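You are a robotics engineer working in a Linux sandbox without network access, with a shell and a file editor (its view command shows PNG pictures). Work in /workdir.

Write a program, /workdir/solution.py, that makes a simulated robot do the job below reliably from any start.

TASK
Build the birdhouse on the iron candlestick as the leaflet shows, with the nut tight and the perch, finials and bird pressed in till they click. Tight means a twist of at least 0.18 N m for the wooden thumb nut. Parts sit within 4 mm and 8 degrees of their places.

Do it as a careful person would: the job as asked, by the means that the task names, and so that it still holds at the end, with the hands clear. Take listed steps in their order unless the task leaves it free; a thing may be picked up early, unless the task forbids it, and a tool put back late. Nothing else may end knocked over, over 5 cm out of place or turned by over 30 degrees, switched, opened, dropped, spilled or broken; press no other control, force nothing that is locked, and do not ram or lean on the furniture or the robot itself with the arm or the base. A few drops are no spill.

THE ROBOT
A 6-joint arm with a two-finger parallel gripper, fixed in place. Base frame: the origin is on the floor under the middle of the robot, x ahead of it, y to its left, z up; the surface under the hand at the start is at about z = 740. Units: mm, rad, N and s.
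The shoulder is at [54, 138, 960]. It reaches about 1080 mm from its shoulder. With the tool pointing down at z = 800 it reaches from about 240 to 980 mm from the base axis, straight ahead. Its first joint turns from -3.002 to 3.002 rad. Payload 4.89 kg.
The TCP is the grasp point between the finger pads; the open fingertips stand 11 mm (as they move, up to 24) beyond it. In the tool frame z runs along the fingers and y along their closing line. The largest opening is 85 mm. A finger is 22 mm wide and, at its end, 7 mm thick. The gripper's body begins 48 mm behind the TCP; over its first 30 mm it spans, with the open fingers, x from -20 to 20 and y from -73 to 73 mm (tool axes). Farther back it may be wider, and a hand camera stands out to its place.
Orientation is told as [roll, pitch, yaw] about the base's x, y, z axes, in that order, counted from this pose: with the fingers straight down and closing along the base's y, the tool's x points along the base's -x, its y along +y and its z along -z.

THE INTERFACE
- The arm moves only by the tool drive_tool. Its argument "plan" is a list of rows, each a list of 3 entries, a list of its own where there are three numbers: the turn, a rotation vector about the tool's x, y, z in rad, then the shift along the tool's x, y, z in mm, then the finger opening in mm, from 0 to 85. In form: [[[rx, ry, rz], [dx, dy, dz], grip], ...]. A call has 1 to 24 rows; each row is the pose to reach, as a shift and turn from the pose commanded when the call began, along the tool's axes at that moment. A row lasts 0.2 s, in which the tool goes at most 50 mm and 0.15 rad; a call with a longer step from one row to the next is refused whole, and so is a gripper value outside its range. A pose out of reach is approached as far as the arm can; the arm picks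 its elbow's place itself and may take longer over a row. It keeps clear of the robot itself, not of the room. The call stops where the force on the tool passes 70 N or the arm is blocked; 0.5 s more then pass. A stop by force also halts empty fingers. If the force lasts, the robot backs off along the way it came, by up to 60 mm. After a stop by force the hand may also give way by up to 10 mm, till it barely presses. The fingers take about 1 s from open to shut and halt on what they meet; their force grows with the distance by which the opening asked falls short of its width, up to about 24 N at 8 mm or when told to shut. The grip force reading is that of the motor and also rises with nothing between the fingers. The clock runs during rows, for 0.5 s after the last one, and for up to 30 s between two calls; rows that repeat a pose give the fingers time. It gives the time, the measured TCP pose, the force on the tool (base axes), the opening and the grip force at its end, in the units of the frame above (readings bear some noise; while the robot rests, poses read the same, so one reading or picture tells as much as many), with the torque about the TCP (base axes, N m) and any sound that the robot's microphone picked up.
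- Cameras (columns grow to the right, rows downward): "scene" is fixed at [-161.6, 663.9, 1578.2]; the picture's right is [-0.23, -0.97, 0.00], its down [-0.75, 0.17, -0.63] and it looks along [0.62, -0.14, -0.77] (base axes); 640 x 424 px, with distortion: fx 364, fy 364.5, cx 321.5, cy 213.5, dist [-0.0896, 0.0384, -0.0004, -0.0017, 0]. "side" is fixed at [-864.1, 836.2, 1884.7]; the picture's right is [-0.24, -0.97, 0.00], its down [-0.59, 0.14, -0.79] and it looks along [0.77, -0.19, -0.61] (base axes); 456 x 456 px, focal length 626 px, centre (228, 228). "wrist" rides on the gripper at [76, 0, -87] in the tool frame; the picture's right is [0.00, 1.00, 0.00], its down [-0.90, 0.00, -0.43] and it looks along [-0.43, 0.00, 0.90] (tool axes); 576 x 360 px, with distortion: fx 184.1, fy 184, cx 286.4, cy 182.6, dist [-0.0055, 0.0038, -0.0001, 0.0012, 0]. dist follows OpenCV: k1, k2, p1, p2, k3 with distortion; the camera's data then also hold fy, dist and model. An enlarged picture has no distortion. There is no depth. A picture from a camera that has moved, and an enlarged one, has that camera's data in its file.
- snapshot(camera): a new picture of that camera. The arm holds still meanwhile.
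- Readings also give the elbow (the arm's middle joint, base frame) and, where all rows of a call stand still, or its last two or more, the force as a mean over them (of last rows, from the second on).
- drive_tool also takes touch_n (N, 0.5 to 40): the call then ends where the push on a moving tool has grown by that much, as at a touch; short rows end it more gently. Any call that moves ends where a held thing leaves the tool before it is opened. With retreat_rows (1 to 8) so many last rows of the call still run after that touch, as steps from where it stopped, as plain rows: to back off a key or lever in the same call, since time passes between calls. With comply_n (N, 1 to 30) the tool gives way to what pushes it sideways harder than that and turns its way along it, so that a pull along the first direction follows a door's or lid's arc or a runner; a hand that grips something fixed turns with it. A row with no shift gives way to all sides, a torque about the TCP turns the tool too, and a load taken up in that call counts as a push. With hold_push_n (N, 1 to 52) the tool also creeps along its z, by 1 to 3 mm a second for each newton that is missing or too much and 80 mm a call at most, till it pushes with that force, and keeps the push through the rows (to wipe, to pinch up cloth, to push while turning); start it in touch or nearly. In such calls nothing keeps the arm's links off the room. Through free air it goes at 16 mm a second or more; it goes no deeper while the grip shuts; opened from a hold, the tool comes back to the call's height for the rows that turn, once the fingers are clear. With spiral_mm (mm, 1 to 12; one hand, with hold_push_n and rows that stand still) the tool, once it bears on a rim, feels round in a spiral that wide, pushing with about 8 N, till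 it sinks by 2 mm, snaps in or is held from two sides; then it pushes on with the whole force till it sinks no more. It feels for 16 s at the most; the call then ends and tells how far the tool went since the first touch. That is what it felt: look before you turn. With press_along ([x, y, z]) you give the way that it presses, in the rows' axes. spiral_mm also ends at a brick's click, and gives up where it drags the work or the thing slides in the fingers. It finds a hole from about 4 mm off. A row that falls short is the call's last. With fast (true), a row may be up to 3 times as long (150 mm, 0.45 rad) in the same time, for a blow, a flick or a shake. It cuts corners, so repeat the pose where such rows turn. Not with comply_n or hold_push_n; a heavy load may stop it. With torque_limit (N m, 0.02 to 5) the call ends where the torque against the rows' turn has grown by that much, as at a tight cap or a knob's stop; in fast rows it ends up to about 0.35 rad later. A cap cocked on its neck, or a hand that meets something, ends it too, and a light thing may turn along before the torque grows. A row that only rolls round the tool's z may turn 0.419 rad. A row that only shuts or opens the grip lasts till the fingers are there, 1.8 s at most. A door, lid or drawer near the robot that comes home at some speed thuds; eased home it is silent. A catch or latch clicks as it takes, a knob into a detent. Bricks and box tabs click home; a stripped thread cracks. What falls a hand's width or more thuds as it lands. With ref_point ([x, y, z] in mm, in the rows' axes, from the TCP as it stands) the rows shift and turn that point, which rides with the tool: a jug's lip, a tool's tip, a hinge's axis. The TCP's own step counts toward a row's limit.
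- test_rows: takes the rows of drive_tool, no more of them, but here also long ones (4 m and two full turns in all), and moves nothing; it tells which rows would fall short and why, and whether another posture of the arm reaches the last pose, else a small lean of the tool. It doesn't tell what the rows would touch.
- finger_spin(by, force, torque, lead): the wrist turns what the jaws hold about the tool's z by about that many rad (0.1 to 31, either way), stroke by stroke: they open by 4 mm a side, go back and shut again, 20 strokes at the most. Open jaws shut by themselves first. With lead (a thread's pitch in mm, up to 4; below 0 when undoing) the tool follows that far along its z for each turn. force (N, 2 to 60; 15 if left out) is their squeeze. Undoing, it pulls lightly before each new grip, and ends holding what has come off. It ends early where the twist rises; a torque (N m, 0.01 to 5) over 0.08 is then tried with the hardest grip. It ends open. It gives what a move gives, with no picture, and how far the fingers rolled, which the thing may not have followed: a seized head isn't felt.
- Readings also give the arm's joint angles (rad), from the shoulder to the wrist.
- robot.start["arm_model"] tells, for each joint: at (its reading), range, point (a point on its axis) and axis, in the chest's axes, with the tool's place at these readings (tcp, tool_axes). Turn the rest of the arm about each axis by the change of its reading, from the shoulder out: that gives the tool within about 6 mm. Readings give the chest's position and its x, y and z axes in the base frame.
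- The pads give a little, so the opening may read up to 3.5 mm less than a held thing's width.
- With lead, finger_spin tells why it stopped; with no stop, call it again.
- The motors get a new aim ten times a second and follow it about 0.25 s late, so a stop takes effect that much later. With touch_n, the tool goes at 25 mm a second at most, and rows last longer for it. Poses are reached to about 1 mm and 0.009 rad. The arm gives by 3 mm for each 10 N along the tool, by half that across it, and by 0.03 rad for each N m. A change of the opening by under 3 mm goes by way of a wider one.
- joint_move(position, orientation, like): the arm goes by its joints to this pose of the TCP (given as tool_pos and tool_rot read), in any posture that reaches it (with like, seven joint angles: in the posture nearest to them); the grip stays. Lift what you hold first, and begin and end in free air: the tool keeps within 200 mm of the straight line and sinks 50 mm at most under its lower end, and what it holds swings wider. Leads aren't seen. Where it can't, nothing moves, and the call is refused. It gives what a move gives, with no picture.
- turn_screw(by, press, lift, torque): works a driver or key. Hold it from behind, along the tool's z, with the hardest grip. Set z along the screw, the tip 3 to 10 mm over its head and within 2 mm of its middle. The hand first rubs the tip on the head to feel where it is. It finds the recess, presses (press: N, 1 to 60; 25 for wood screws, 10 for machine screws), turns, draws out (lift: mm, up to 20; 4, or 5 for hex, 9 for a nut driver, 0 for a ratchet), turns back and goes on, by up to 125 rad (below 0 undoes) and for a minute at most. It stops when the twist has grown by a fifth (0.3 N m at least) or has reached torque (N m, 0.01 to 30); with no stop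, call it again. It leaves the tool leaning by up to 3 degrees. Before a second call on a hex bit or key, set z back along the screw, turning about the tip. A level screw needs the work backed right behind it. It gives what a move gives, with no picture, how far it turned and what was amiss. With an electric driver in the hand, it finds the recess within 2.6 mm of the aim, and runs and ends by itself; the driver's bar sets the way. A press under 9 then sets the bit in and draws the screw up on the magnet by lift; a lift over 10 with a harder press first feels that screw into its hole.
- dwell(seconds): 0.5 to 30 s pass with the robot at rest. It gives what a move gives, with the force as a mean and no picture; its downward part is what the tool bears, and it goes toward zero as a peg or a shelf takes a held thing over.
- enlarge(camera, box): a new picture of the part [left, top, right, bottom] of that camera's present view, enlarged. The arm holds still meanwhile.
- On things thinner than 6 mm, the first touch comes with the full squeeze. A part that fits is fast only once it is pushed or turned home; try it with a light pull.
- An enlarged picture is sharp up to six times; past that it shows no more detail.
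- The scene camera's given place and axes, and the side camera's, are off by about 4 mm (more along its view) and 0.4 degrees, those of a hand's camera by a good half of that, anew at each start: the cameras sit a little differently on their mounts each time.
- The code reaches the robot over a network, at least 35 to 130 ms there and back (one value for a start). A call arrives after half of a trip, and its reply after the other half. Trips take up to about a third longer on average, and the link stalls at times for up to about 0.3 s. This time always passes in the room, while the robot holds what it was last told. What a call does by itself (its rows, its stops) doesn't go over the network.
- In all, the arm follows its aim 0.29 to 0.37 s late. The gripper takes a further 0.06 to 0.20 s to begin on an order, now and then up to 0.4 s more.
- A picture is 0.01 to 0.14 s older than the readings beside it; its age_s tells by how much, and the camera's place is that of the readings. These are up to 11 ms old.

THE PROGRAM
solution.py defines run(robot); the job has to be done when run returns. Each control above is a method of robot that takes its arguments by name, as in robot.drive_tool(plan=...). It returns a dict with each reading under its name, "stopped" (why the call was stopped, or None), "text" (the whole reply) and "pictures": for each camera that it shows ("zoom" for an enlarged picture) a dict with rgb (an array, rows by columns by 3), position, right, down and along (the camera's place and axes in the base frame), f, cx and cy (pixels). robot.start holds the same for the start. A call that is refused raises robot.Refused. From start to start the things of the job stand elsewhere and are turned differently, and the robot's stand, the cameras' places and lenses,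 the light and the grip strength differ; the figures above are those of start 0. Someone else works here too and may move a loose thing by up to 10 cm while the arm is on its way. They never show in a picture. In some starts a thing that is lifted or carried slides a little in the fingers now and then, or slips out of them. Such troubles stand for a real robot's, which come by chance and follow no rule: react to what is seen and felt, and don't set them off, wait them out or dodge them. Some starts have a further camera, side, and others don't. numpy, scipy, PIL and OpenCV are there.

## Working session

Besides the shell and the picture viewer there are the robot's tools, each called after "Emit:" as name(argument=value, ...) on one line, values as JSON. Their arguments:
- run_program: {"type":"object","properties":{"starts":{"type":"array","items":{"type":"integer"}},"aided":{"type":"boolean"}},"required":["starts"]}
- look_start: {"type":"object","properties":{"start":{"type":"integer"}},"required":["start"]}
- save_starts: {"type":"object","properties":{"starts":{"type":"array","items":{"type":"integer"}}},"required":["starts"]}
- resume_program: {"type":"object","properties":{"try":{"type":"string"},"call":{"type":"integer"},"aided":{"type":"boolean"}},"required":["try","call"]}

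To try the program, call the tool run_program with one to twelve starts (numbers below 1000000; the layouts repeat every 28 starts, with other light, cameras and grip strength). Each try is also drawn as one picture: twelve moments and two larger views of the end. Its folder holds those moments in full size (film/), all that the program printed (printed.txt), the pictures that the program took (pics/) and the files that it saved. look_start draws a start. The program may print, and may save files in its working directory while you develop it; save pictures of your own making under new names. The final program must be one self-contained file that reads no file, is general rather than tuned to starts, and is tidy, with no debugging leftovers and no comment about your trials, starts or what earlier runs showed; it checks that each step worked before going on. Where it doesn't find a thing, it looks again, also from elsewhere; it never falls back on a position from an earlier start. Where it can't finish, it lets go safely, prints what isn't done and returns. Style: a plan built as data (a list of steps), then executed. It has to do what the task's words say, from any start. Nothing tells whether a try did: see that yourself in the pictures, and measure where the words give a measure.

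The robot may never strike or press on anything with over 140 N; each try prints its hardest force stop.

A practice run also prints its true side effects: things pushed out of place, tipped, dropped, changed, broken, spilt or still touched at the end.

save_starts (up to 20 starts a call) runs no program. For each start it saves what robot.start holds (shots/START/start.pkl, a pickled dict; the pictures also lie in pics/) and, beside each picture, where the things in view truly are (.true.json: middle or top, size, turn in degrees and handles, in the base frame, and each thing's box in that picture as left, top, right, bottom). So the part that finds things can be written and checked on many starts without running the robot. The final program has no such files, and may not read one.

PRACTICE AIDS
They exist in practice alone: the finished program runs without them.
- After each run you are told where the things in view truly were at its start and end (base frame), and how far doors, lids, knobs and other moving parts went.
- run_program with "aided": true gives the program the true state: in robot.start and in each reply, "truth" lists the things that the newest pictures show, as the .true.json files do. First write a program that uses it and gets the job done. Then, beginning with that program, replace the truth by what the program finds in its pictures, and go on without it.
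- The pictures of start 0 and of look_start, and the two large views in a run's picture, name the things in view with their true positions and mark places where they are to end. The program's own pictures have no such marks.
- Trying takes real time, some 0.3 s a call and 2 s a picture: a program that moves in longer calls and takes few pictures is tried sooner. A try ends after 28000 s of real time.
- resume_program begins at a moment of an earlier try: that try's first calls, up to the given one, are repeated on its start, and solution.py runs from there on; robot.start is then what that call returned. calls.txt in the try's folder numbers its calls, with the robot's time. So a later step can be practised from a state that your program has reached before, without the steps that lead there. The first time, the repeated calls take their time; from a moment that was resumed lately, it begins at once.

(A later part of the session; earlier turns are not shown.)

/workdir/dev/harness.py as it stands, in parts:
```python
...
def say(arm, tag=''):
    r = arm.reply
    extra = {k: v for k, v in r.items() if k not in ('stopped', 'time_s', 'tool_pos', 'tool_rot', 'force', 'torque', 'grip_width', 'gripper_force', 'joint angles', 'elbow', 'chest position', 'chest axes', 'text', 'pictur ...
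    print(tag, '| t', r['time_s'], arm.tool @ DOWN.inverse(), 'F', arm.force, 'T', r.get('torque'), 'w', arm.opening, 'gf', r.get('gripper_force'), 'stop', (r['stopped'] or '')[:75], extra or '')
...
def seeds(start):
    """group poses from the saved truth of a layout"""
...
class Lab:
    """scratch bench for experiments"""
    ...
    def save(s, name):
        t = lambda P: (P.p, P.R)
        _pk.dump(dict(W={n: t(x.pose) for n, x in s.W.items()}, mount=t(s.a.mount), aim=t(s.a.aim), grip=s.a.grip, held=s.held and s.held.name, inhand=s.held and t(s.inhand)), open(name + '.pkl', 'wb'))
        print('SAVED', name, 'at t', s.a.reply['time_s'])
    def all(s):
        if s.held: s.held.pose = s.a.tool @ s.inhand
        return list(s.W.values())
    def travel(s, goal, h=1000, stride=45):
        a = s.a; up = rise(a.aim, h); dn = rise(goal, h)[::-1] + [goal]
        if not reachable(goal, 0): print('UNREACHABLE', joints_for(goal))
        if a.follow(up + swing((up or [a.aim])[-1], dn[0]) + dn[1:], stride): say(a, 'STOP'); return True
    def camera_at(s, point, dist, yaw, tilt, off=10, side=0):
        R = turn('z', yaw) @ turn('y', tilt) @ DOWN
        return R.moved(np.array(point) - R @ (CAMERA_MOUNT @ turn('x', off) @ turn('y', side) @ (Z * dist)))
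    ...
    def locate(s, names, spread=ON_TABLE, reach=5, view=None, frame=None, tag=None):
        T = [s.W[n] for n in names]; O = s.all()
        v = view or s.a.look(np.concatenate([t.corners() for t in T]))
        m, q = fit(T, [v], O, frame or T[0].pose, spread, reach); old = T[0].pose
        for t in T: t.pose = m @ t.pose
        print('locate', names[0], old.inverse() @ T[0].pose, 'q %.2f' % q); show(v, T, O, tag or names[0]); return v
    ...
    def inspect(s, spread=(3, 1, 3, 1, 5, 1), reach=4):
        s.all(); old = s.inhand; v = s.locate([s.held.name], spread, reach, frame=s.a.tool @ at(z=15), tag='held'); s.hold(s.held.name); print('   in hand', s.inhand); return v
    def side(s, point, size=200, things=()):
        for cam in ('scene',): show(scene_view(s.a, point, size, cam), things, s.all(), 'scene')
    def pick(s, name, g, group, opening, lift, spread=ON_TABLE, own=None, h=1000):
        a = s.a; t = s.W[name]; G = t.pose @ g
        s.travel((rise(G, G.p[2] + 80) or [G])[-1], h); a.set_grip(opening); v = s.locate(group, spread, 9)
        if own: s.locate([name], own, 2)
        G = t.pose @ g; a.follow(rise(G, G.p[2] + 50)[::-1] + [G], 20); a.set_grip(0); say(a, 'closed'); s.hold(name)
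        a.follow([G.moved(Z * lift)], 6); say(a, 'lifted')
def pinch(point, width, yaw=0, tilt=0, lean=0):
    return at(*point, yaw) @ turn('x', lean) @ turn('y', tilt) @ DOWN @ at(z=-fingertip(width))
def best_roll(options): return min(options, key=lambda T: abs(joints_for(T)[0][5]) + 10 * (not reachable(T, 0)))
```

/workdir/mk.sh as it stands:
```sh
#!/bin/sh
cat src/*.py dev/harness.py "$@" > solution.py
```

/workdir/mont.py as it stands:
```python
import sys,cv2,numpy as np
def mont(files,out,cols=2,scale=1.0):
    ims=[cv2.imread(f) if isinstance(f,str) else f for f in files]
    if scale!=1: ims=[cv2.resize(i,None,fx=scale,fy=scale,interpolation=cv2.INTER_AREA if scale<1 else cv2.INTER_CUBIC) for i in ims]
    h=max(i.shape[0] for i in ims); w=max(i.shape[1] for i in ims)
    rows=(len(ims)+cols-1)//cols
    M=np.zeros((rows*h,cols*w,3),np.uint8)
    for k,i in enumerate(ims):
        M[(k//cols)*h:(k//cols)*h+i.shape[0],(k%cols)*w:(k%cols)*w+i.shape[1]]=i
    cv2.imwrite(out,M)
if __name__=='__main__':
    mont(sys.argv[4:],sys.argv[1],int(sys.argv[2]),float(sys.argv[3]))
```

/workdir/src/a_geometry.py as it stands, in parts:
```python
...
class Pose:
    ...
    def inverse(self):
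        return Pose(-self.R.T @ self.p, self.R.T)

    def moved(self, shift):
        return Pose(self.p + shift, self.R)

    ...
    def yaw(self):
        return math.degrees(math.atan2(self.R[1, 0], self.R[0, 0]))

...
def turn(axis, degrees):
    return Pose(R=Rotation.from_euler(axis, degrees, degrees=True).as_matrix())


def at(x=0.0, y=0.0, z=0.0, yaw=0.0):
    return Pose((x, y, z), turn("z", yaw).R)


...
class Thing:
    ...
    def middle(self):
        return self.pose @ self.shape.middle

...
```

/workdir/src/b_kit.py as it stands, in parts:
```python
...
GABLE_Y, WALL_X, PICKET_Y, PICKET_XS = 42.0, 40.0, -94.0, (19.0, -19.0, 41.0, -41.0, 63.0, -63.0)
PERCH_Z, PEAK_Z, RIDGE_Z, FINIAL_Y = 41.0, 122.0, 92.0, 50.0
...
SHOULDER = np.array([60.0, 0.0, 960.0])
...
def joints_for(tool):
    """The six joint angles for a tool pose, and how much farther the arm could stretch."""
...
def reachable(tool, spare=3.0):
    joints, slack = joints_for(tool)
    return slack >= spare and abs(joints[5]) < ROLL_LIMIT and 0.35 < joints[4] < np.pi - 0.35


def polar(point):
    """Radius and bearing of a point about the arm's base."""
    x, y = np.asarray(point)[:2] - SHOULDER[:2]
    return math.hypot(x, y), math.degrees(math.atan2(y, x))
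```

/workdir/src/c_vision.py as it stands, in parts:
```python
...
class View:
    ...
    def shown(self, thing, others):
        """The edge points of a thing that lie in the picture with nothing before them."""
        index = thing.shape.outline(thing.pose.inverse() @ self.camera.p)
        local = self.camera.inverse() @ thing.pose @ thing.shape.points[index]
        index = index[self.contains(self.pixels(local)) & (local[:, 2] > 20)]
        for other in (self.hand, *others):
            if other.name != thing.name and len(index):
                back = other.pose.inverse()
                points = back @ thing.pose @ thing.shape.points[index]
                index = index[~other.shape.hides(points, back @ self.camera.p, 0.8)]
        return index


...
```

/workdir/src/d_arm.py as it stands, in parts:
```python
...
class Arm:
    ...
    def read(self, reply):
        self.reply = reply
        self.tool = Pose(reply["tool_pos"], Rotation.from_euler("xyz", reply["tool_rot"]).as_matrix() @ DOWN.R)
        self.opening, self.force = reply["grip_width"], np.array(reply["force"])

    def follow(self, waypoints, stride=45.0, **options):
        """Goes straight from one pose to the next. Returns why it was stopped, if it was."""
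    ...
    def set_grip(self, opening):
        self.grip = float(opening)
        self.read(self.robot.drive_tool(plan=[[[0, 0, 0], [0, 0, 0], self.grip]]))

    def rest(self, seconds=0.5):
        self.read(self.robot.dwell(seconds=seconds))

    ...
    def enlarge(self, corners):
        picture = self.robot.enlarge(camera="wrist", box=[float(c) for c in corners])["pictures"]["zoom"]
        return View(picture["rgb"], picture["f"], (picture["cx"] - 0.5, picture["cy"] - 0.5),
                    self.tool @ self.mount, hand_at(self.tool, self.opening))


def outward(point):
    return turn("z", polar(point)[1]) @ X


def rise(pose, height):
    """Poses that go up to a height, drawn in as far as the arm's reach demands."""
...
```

View /tmp/m.png

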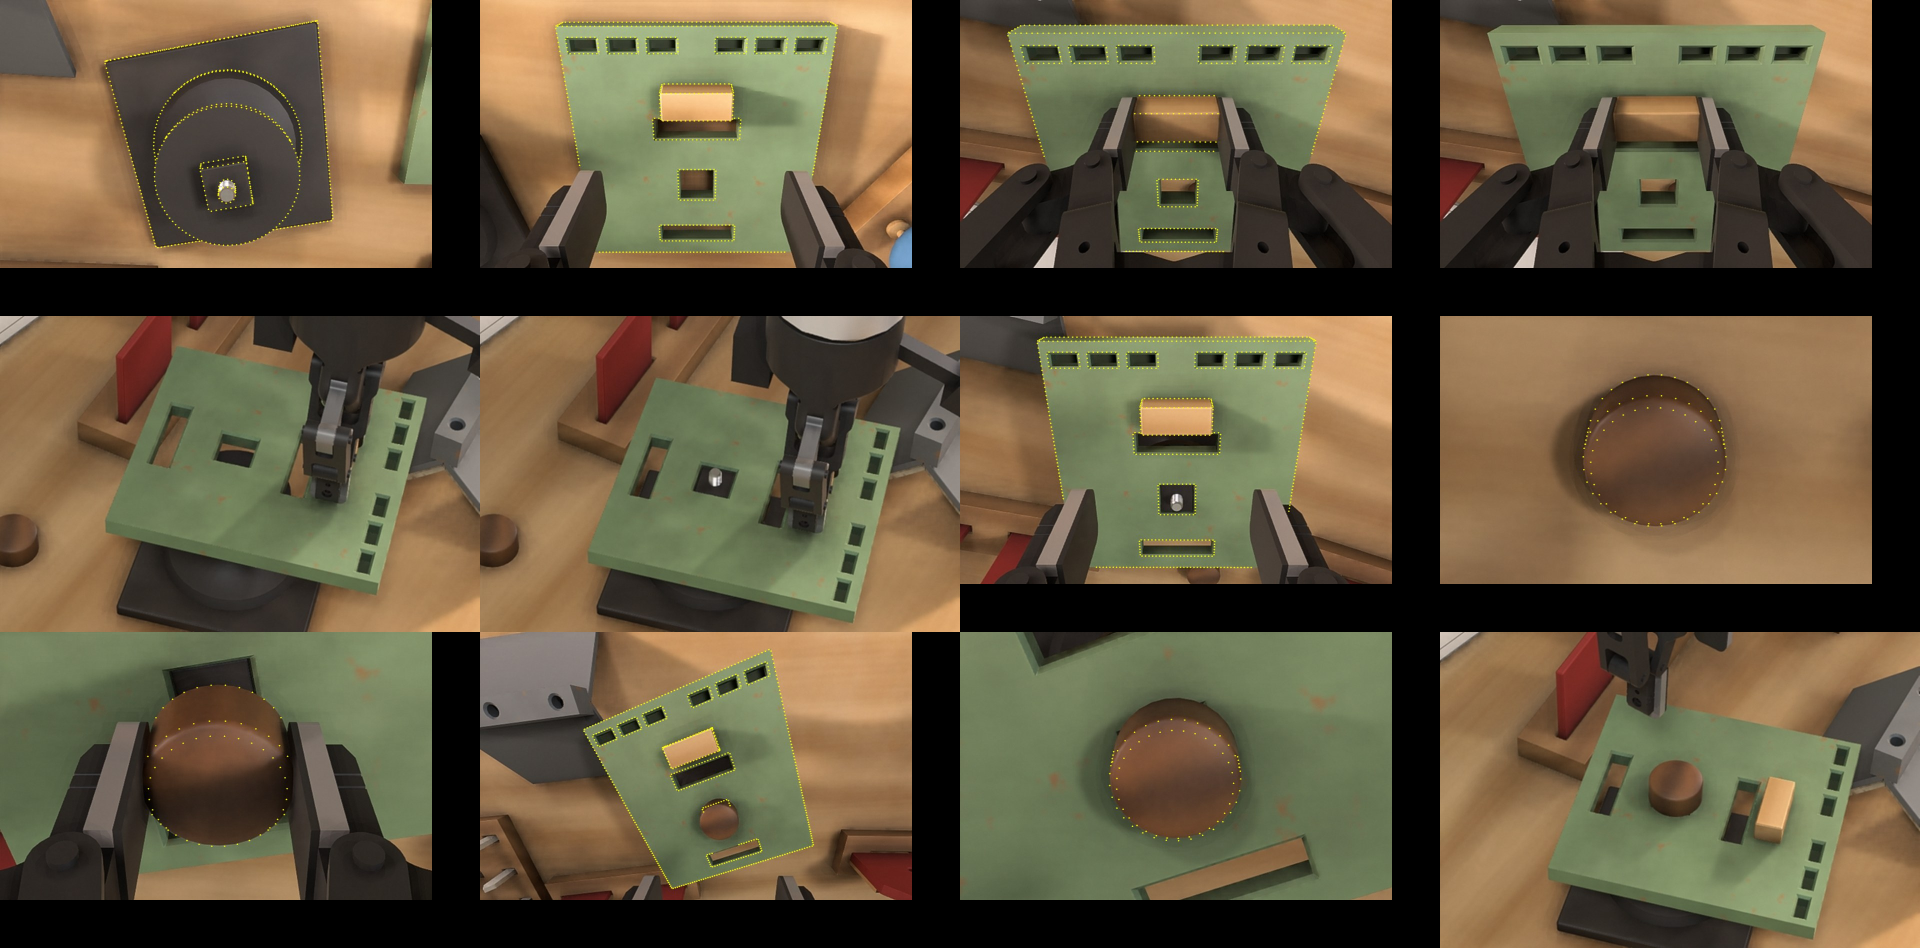

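```bash
cd /workdir && python3 - <<'EOF'
s=open('src/c_vision.py').read()
s=s.replace("back @ self.camera.p, 0.8)]","back @ self.camera.p, 1 if other is self.hand else -0.8)]")
open('src/c_vision.py','w').write(s)
s=open('dev/harness.py').read()
s=s.replace("def pinch(","""    def put(s, local, base, house, depth, release, h=1020, touch=6, hover=20, spread=(3, .3, 3, .5, 4, .5), finish=None):
        a = s.a; B = s.W[base]; t = s.held
        def T(up): return B.pose @ local @ at(z=up) @ s.inhand.inverse()
        if s.travel(T(depth + hover), h, 30): return
        a.rest(); s.inspect(spread); s.locate(house, (2, 2, .5, .3, .3, 2), 3, tag='house'); s.save(t.name.replace(' ', '') + '_hover')
        a.follow([T(depth + 4)], 10); a.follow([T(-3)], 2, touch_n=touch); say(a, 'down')
        err = lambda: (B.pose @ local).inverse() @ a.tool @ s.inhand
        print('   off', err())
        if finish: finish(err)
        s.all(); s.held = None; a.set_grip(release); say(a, 'open'); a.follow([a.aim @ at(z=-70)], 20); a.rest()
        s.locate([t.name], (2, 2, 2, 3, 3, 3), 3); print('   vs place', (B.pose @ local).inverse() @ t.pose); s.side(t.middle())
        s.save(t.name.replace(' ', ''))
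def choose(part, target, grasps):
    def cost(g): return sum(10 * (not reachable(P @ g, 0)) + abs(joints_for(P @ g)[0][5]) for P in (part, target))
    return min(grasps, key=cost)
def pinch(""")
open('dev/harness.py','w').write(s)
EOF
cat > dev/e5.py <<'EOF'
START=0
def run(robot):
    t0=_time.time()
    L=Lab(robot,START,'/workdir/runs/014_start0/nut.pkl'); a=L.a; W=L.W; f=W['floor']; W['nut'].pose=f.pose
    house=['floor','nut']; rack=['gable rack','front gable','back gable']
    for n,local in(('front gable',at(0,-GABLE_Y)),('back gable',at(0,GABLE_Y,0,180))):
        g=choose(W[n].pose,f.pose@local,[pinch((0,0,PEAK_Z-25),12,y) for y in(0,180)])
        L.pick(n,g,rack,40,25,own=(1,1,.3,2,.3,1),h=1040); rack.remove(n); L.inspect((3,.3,3,.5,4,.5))
        L.put(local,'floor',house,11,30,h=1100); house.append(n); print('real',_time.time()-t0)
    rack=['wall rack','wall 1','wall 2']
    for n,local in(('wall 1',at(WALL_X,0,0,90)),('wall 2',at(-WALL_X,0,0,90))):
        g=choose(W[n].pose,f.pose@local,[pinch((0,0,77-22),6,y) for y in(0,180)])
        L.pick(n,g,rack,35,25,own=(1,1,.3,3,.3,1),h=1040); rack.remove(n); L.inspect((3,.3,3,.5,4,.5))
        L.put(local,'floor',house,82,18,h=1080,hover=15); house.append(n); print('real',_time.time()-t0)
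EOF
./mk.sh dev/e5.py
```

```text
(no output)
```

Emit:
resume_program(try="014_start0", call=56, aided=true)

```text
start 0: the program ran to its end; ended at 361 s after 62 calls; force stops 0; side effects: none; picture: runs/015_start0/film.png
truly, at the start (base frame, mm): iron candlestick middle [453.0, 491.0, 787.0], turned -29.0 degrees; birdhouse floor middle [267.0, 565.0, 753.0], turned -39.0 degrees; plain back gable middle [273.0, 825.0, 815.0], turned -49.0 degrees; front gable middle [367.0, 716.0, 816.0], turned -49.0 degrees; side wall middle [606.0, 518.0, 784.0], turned -41.0 degrees; side wall middle [688.0, 448.0, 784.0], turned -41.0 degrees; birdhouse roof middle [501.0, 308.0, 786.0], turned -132.0 degrees; fence picket middle [688.0, 313.0, 773.0], turned -42.0 degrees; fence picket middle [722.0, 350.0, 773.0], turned -42.0 degrees; fence picket middle [756.0, 387.0, 773.0], turned -42.0 degrees; fence picket middle [724.0, 281.0, 773.0], turned -42.0 degrees; fence picket middle [757.0, 317.0, 773.0], turned -42.0 degrees; fence picket middle [791.0, 354.0, 773.0], turned -42.0 degrees; wooden thumb nut middle [498.0, 632.0, 749.0], turned -141.0 degrees; pine perch middle [103.0, 710.0, 777.0], turned -72.0 degrees; ridge finial middle [179.0, 735.0, 774.0], turned -72.0 degrees
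truly, at the end (base frame, mm): iron candlestick middle [452.0, 491.0, 787.0], turned -29.0 degrees; birdhouse floor middle [442.0, 472.0, 828.0], turned -28.0 degrees; plain back gable middle [471.0, 526.0, 882.0], turned 152.0 degrees; front gable middle [430.0, 755.0, 758.0], turned -48.0 degrees; side wall middle [487.0, 471.0, 865.0], turned 61.0 degrees; side wall middle [687.0, 448.0, 784.0], turned -40.0 degrees; birdhouse roof middle [501.0, 308.0, 786.0], turned -132.0 degrees; fence picket middle [688.0, 313.0, 773.0], turned -42.0 degrees; fence picket middle [722.0, 350.0, 773.0], turned -42.0 degrees; fence picket middle [756.0, 387.0, 773.0], turned -42.0 degrees; fence picket middle [724.0, 281.0, 773.0], turned -42.0 degrees; fence picket middle [757.0, 317.0, 773.0], turned -42.0 degrees; fence picket middle [791.0, 354.0, 773.0], turned -42.0 degrees; wooden thumb nut middle [452.0, 491.0, 836.0], turned -155.0 degrees; pine perch middle [103.0, 710.0, 777.0], turned -72.0 degrees; ridge finial middle [179.0, 735.0, 774.0], turned -72.0 degrees
  -28.42]> F [0.2 0.7 0.2] T [0.05, 0.05, 0.01] w 11.9 gf 24.1 stop stopped in row 10: the force on the tool changed by as much as was asked; t 
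   off <[-0.39  0.3   0.19] [-0.01 -0.05  0.18]>
open | t 310.3 <[473.4 527.6 949. ] [ -0.23  -0.4  -28.71]> F [ 0.2  0.3 -0.1] T [-0.01, 0.02, -0.01] w 29.9 gf 0.0 stop  {'mean force': [-0.18, -0.01, 0.0]}
locate back gable <[-0.12 -0.34 -0.53] [-0.27  0.04  0.13]> q 0.92
   vs place <[-0.51 -0.04 -0.34] [-0.28 -0.01  0.31]>
SAVED backgable at t 313.0
real 80.41349124908447
locate wall rack <[ 0.01 -0.06 -0.14] [-0.01  0.04  0.45]> q 0.57
locate wall 1 <[ 0.21  0.18 -0.02] [-0.09  0.01 -0.26]> q 0.92
closed | t 320.9 <[606.1 517.6 824.3] [ -0.29  -0.11 -40.91]> F [ 0.1 -0.6  0.3] T [-0.01, 0.01, 0.02] w 5.7 gf 23.0 stop  {'mean force': [0.16, -0.18, 0.13]}
lifted | t 322.7 <[605.9 518.5 850.5] [ -0.29  -0.11 -40.91]> F [-0.3  0.1  0.6] T [-0.03, -0.01, 0.01] w 5.7 gf 22.5 stop  
locate wall 1 <[ 0.7  -0.25 -0.73] [ 0.06 -0.33  0.31]> q 0.91
   in hand <[-0.33  0.56 78.75] [-179.75    0.16  179.59]>
locate wall 1 <[ 0.07 -0.22 -0.69] [-0.11  0.92 -0.05]> q 0.95
   in hand <[-0.41  0.34 79.44] [-179.86   -0.76  179.63]>
locate floor <[ 0.19 -0.12  0.36] [ 0.01 -0.15  0.12]> q 0.51
SAVED wall1_hover at t 331.4
down | t 343.2 <[487.1 471.5 905.3] [-0.23 -0.29 61.02]> F [-1.7  0.1  3.8] T [-0.06, 0.11, 0.02] w 5.7 gf 22.7 stop  
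   off <[ 0.28 -0.22 -1.88] [ 0.04  0.22 -0.11]>
open | t 345.0 <[487.2 471.5 905.3] [-0.23 -0.29 61.02]> F [ 0.3  0.5 -0.7] T [0.03, 0.01, -0.01] w 17.9 gf 0.0 stop  {'mean force': [-0.16, 0.1, 0.13]}
locate wall 1 <[ 0.04 -0.27  0.25] [ 0.   -0.28 -0.33]> q 0.96
   vs place <[ 0.32 -0.49 -1.63] [ 0.04 -0.06 -0.44]>
SAVED wall1 at t 347.6
real 132.868714094162
locate wall rack <[0.43 0.54 0.03] [-0.   0.  -1.7]> q 0.35
locate wall 2 <[-0.21  0.02 -0.01] [-0.31 -0.03  0.85]> q 0.79
closed | t 358.4 <[688.4 448.  825.8] [ -0.11   0.   -41.37]> F [0.  0.7 0.5] T [-0.01, -0.02, -0.03] w 5.9 gf 22.4 stop  {'mean force': [-0.14, 0.25, 0.07]}
lifted | t 360.2 <[688.  446.9 850.8] [ -0.11   0.   -41.37]> F [ 0.  -0.3  0. ] T [-0.01, 0.0, -0.01] w 0.3 gf 18.9 stop  
locate wall 2 <[-3.1   0.16  0.06] [-0.09  1.64 -0.38]> q 0.59
   in hand <[ 3.09 -1.09 79.5 ] [ 179.7    -1.65 -179.57]>
STOP | t 361.0 <[687.9 447.  850.9] [ -0.29   0.   -41.37]> F [ 0.6  0.4 -1.1] T [0.0, 0.01, 0.02] w 0.3 gf 19.4 stop stopped in row 1: the held thing left the tool; the commanded pose is now t 
real 150.66736340522766
```

```bash
cd /workdir; R=$(ls -d runs/* | tail -1); cut -c1-210 $R/printed.txt | head -32; tail -2 $R/calls.txt;  python3 mont.py /tmp/m.png 5 0.45 $R/v0*.jpg
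```

```text
locate gable rack <[-0.01 -0.38  0.01] [-0.01  0.03 -0.3 ]> q 0.78
locate front gable <[ 0.13  0.21 -0.06] [ 0.13 -0.06 -0.06]> q 0.93
closed | t 270.3 <[365.7 714.4 882.1] [  0.     0.   -49.16]> F [ 0.3 -0.4 -0.3] T [0.0, -0.01, 0.02] w 11.8 gf 23.9 stop  {'mean force': [-0.06, -0.09, 0.04]}
lifted | t 272.1 <[364.5 713.8 905.4] [ -0.06   0.   -49.16]> F [ 0.1  0.5 -0.4] T [-0.04, 0.01, -0.02] w 11.8 gf 23.7 stop  
locate front gable <[ 0.05 -0.24  0.15] [-0.37  0.13 -0.4 ]> q 0.91
   in hand <[  0.15  -0.97 122.03] [ 179.75   -0.1  -179.4 ]>
STOP | t 275.7 <[ 410.6  623.6 1111.3] [  0.52   0.   -41.6 ]> F [0.6 0.  0.8] T [0.06, 0.04, 0.0] w 0.3 gf 17.7 stop stopped in row 15: the held thing left the tool; the commanded pose is now  {'heard': 'thud'
real 26.967339992523193
locate gable rack <[-0.03 -0.26  0.01] [-0.01  0.02  0.08]> q 0.74
locate back gable <[-0.11  0.09 -0.  ] [ 0.11 -0.01  0.14]> q 0.86
closed | t 288.2 <[269.8 824.  882.1] [ -0.11  -0.29 130.92]> F [-0.6  0.6  0.6] T [0.02, 0.02, -0.01] w 11.9 gf 24.1 stop  {'mean force': [0.12, 0.16, 0.37]}
lifted | t 290.0 <[270.8 824.  906.9] [ -0.11  -0.17 130.92]> F [ 0.3 -0.4 -0.9] T [0.01, -0.03, 0.0] w 11.9 gf 23.6 stop  
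locate back gable <[ 0.09  0.2  -0.98] [ 0.15 -0.38 -0.07]> q 0.89
   in hand <[  1.89   0.01 122.99] [-179.87    0.63    0.07]>
locate back gable <[0.07 0.02 1.18] [-0.1   0.15  0.05]> q 0.96
   in hand <[  1.95  -0.01 121.81] [-179.98    0.48    0.02]>
locate floor <[-0.34  0.42  0.02] [-0.04  0.11 -0.19]> q 0.88
SAVED backgable_hover at t 304.8
down | t 309.0 <[473.4 527.7 949.1] [ -0.23  -0.4  -28.42]> F [0.2 0.7 0.2] T [0.05, 0.05, 0.01] w 11.9 gf 24.1 stop stopped in row 10: the force on the tool changed by as much as was asked; t 
   off <[-0.39  0.3   0.19] [-0.01 -0.05  0.18]>
open | t 310.3 <[473.4 527.6 949. ] [ -0.23  -0.4  -28.71]> F [ 0.2  0.3 -0.1] T [-0.01, 0.02, -0.01] w 29.9 gf 0.0 stop  {'mean force': [-0.18, -0.01, 0.0]}
locate back gable <[-0.12 -0.34 -0.53] [-0.27  0.04  0.13]> q 0.92
   vs place <[-0.51 -0.04 -0.34] [-0.28 -0.01  0.31]>
SAVED backgable at t 313.0
real 80.41349124908447
locate wall rack <[ 0.01 -0.06 -0.14] [-0.01  0.04  0.45]> q 0.57
locate wall 1 <[ 0.21  0.18 -0.02] [-0.09  0.01 -0.26]> q 0.92
closed | t 320.9 <[606.1 517.6 824.3] [ -0.29  -0.11 -40.91]> F [ 0.1 -0.6  0.3] T [-0.01, 0.01, 0.02] w 5.7 gf 23.0 stop  {'mean force': [0.16, -0.18, 0.13]}
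lifted | t 322.7 <[605.9 518.5 850.5] [ -0.29  -0.11 -40.91]> F [-0.3  0.1  0.6] T [-0.03, -0.01, 0.01] w 5.7 gf 22.5 stop  
locate wall 1 <[ 0.7  -0.25 -0.73] [ 0.06 -0.33  0.31]> q 0.91
   in hand <[-0.33  0.56 78.75] [-179.75    0.16  179.59]>
locate wall 1 <[ 0.07 -0.22 -0.69] [-0.11  0.92 -0.05]> q 0.95
117 360.2 s enlarge
118 361.0 s drive_tool
```

View /tmp/m.png

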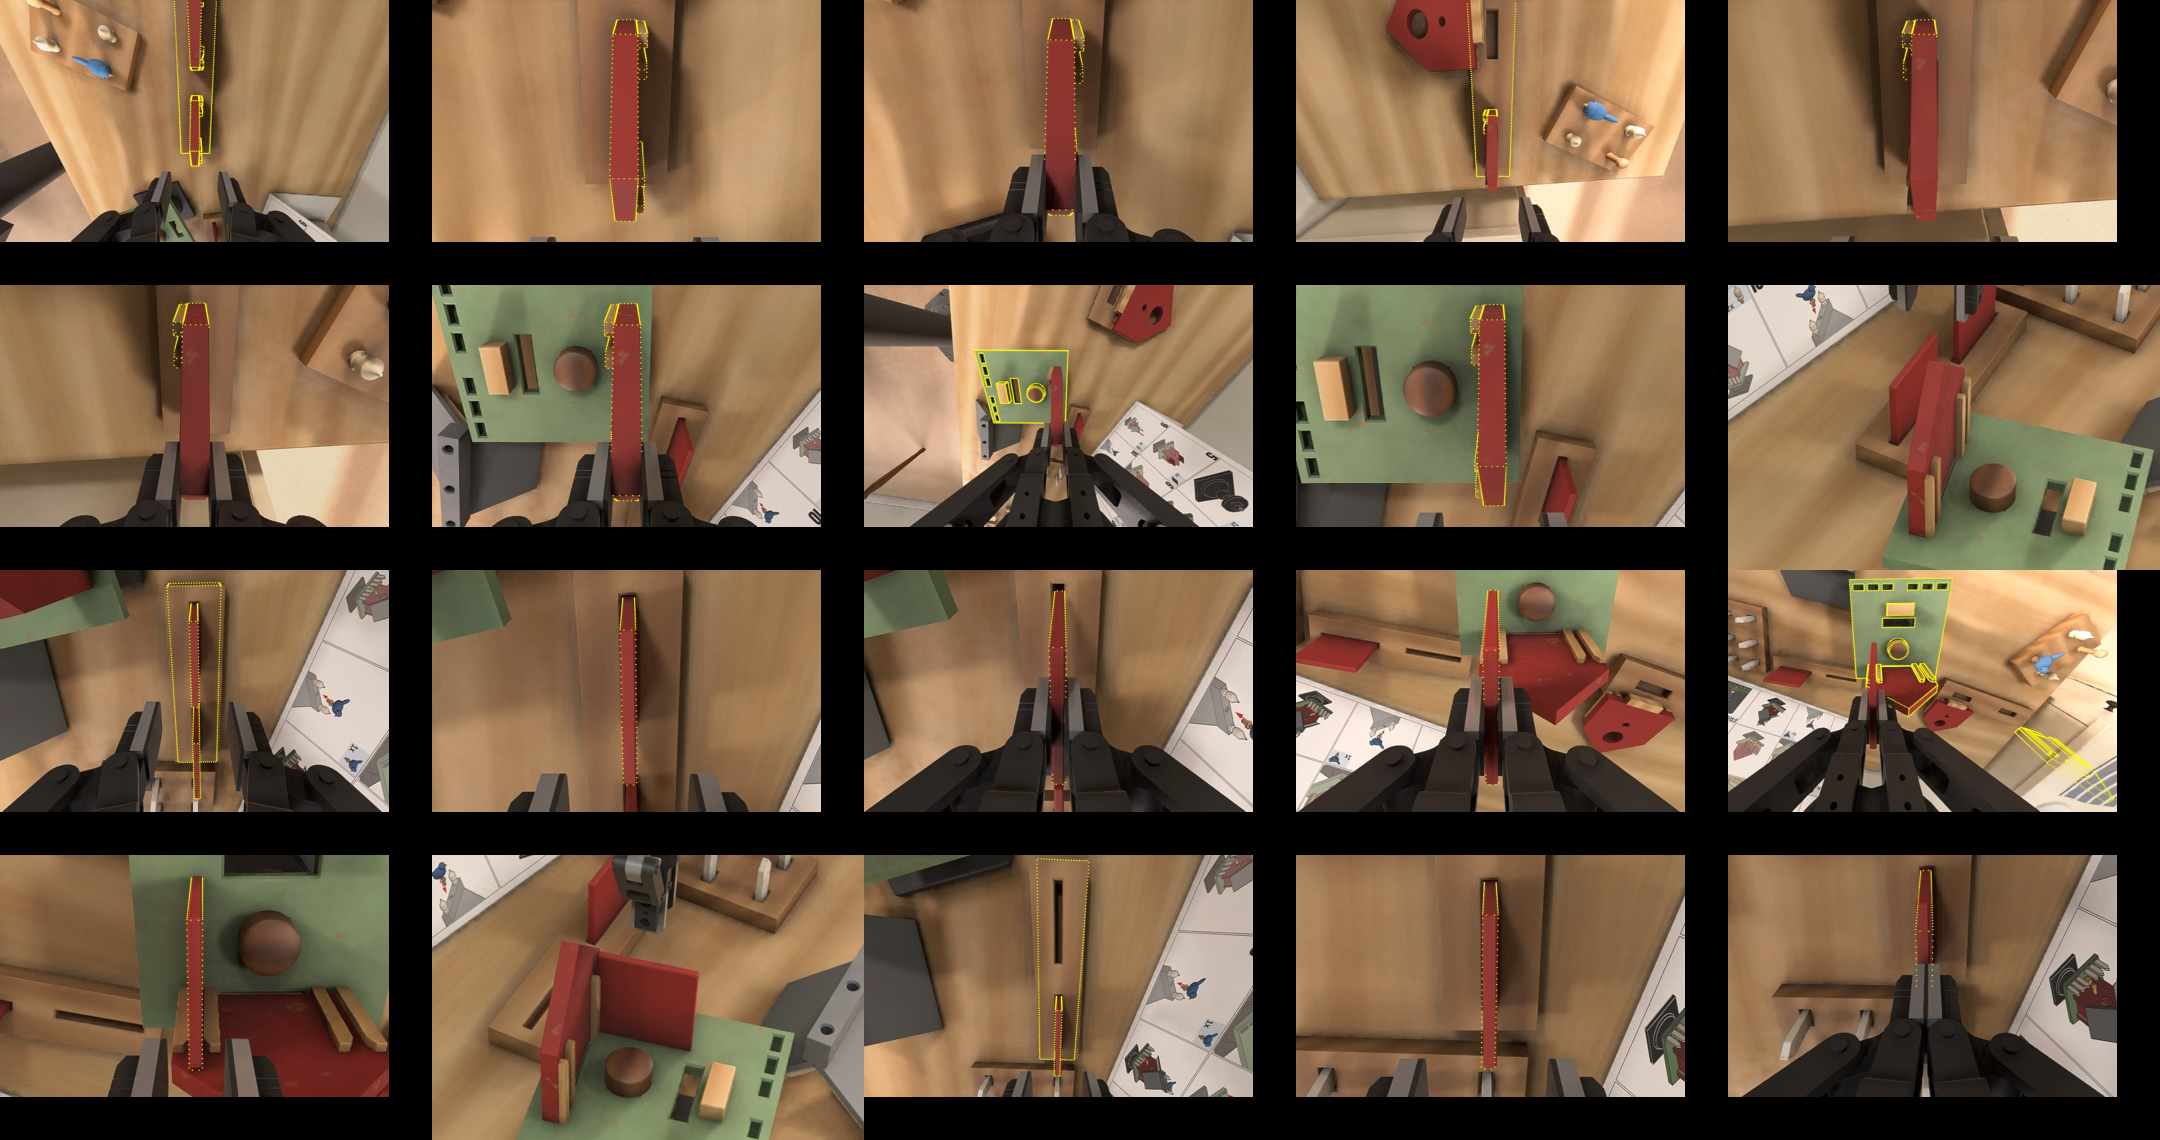

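```bash
cd /workdir && sed -n '57,72p;106,118p' runs/015_start0/calls.txt | tr '\n' ';'; ls runs/015_start0/film
```

```text
57 263.9 s drive_tool;58 265.0 s drive_tool;59 266.4 s drive_tool;60 266.4 s enlarge;61 266.6 s enlarge;62 268.5 s drive_tool;63 270.3 s drive_tool;64 272.1 s drive_tool;65 272.1 s enlarge;66 275.7 s drive_tool;67 279.5 s drive_tool;68 283.0 s drive_tool;69 284.6 s drive_tool;70 284.6 s enlarge;71 284.7 s enlarge;72 286.7 s drive_tool;106 346.6 s drive_tool;107 347.6 s dwell;108 347.7 s enlarge;109 347.8 s enlarge;110 353.4 s drive_tool;111 354.7 s drive_tool;112 354.8 s enlarge;113 354.9 s enlarge;114 356.9 s drive_tool;115 358.4 s drive_tool;116 360.2 s drive_tool;117 360.2 s enlarge;118 361.0 s drive_tool;00_24s.png
01_36s.png
02_48s.png
03_53s.png
04_65s.png
05_76s.png
06_152s.png
07_256s.png
08_285s.png
09_301s.png
10_338s.png
11_361s.png
```

```bash
cd /workdir && cat >> dev/harness.py <<'EOF'
def which(robot):
    """layout number, from the truth of an aided run"""
    c = [t for t in robot.start['truth'] if 'candle' in t['name'] or 'roof' in t['name'] or 'floor' in t['name']][0]
    n = 'candlestick' if 'candle' in c['name'] else 'roof' if 'roof' in c['name'] else 'floor'
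    return min(range(14), key=lambda s: np.linalg.norm(seeds(s)[n].middle()[:2] - c['centre'][:2]) + abs(seeds(s)[n].pose.yaw() - c['yaw']))
def dump(out, name='views.pkl'):
    _pk.dump({k: [(v.rgb, v.focal, v.centre, (v.camera.p, v.camera.R), (v.hand.pose.p, v.hand.pose.R)) for v in vs] for k, vs in out.items()}, open(name, 'wb'))
EOF
cat > dev/e6.py <<'EOF'
def run(robot):
    t0=_time.time(); S=which(robot); L=Lab(robot,S); a=L.a; W=L.W
    c=robot.start['pictures']['scene']; p=np.array(c['position']); al=np.array(c['along']); az=polar(p+al*(740-p[2])/al[2])[1]
    L.travel(L.camera_at(SHOULDER*[1,1,0]+turn('z',az)@[780,0,740],600,az,-20,15),1100); a.rest()
    dump({'tiles':[a.enlarge([x,y,x+192,y+120]) for y in(0,120) for x in(0,192,384)]})
    G={'floor':((0,-63.2,2.5),40,(90,270),65),'nut':((0,0,3),34,(0,90,180,270),60),'roof':((0,0,74),19,(90,270),45),'picket':((0,0,24),6,(0,180),28),'wall':((0,0,52),6,(0,180),28),'finial':((0,0,6),17,(0,180),35)}
    lost=set(); log=[]
    for n in ['floor','nut','picket 1','picket 2','roof','wall 1','finial 1','floor','nut','picket 4','roof']:
        if n in lost or n not in W: continue
        pt,w,ys,op=G[n.split()[0]]; T=best_roll([W[n].pose@pinch(pt,w,y) for y in ys])
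        if not reachable(T.moved(Z*30)): continue
        a.grip=op; L.travel(T.moved(Z*30),940); a.follow([T],20); a.set_grip(0); T=a.aim; w0=a.opening; o=f'{n} w{w0} gf{a.reply["gripper_force"]} t{a.reply["time_s"]}:'
        top=rise(T.moved(Z*30),T.p[2]+130); far=(turn('z',8)@top[-1]); far=far.moved(-40*outward(far.p))
        for tag,path,st in(('25',[T.moved(Z*25)],15),('130',top,30),('carry',[far,top[-1]],40),('back',top[::-1]+[T.moved(Z*18)],30)):
            r=a.follow(path,st)
            if r or a.opening<w0-2.5: o+=f' LOST in {tag} z+{a.tool.p[2]-T.p[2]:.0f} w{a.opening} {(r or "")[:20]} {a.reply.get("heard")}'; lost.add(n); break
        else:
            a.follow([T.moved(-Z*2)],5,touch_n=3); o+=f' back at {a.tool.p[2]-T.p[2]:.1f}'
        a.set_grip(op); print(o)
    print('layout',S,'real',_time.time()-t0,'robot',a.reply['time_s'])
EOF
./mk.sh dev/e6.py
```

```text
(no output)
```

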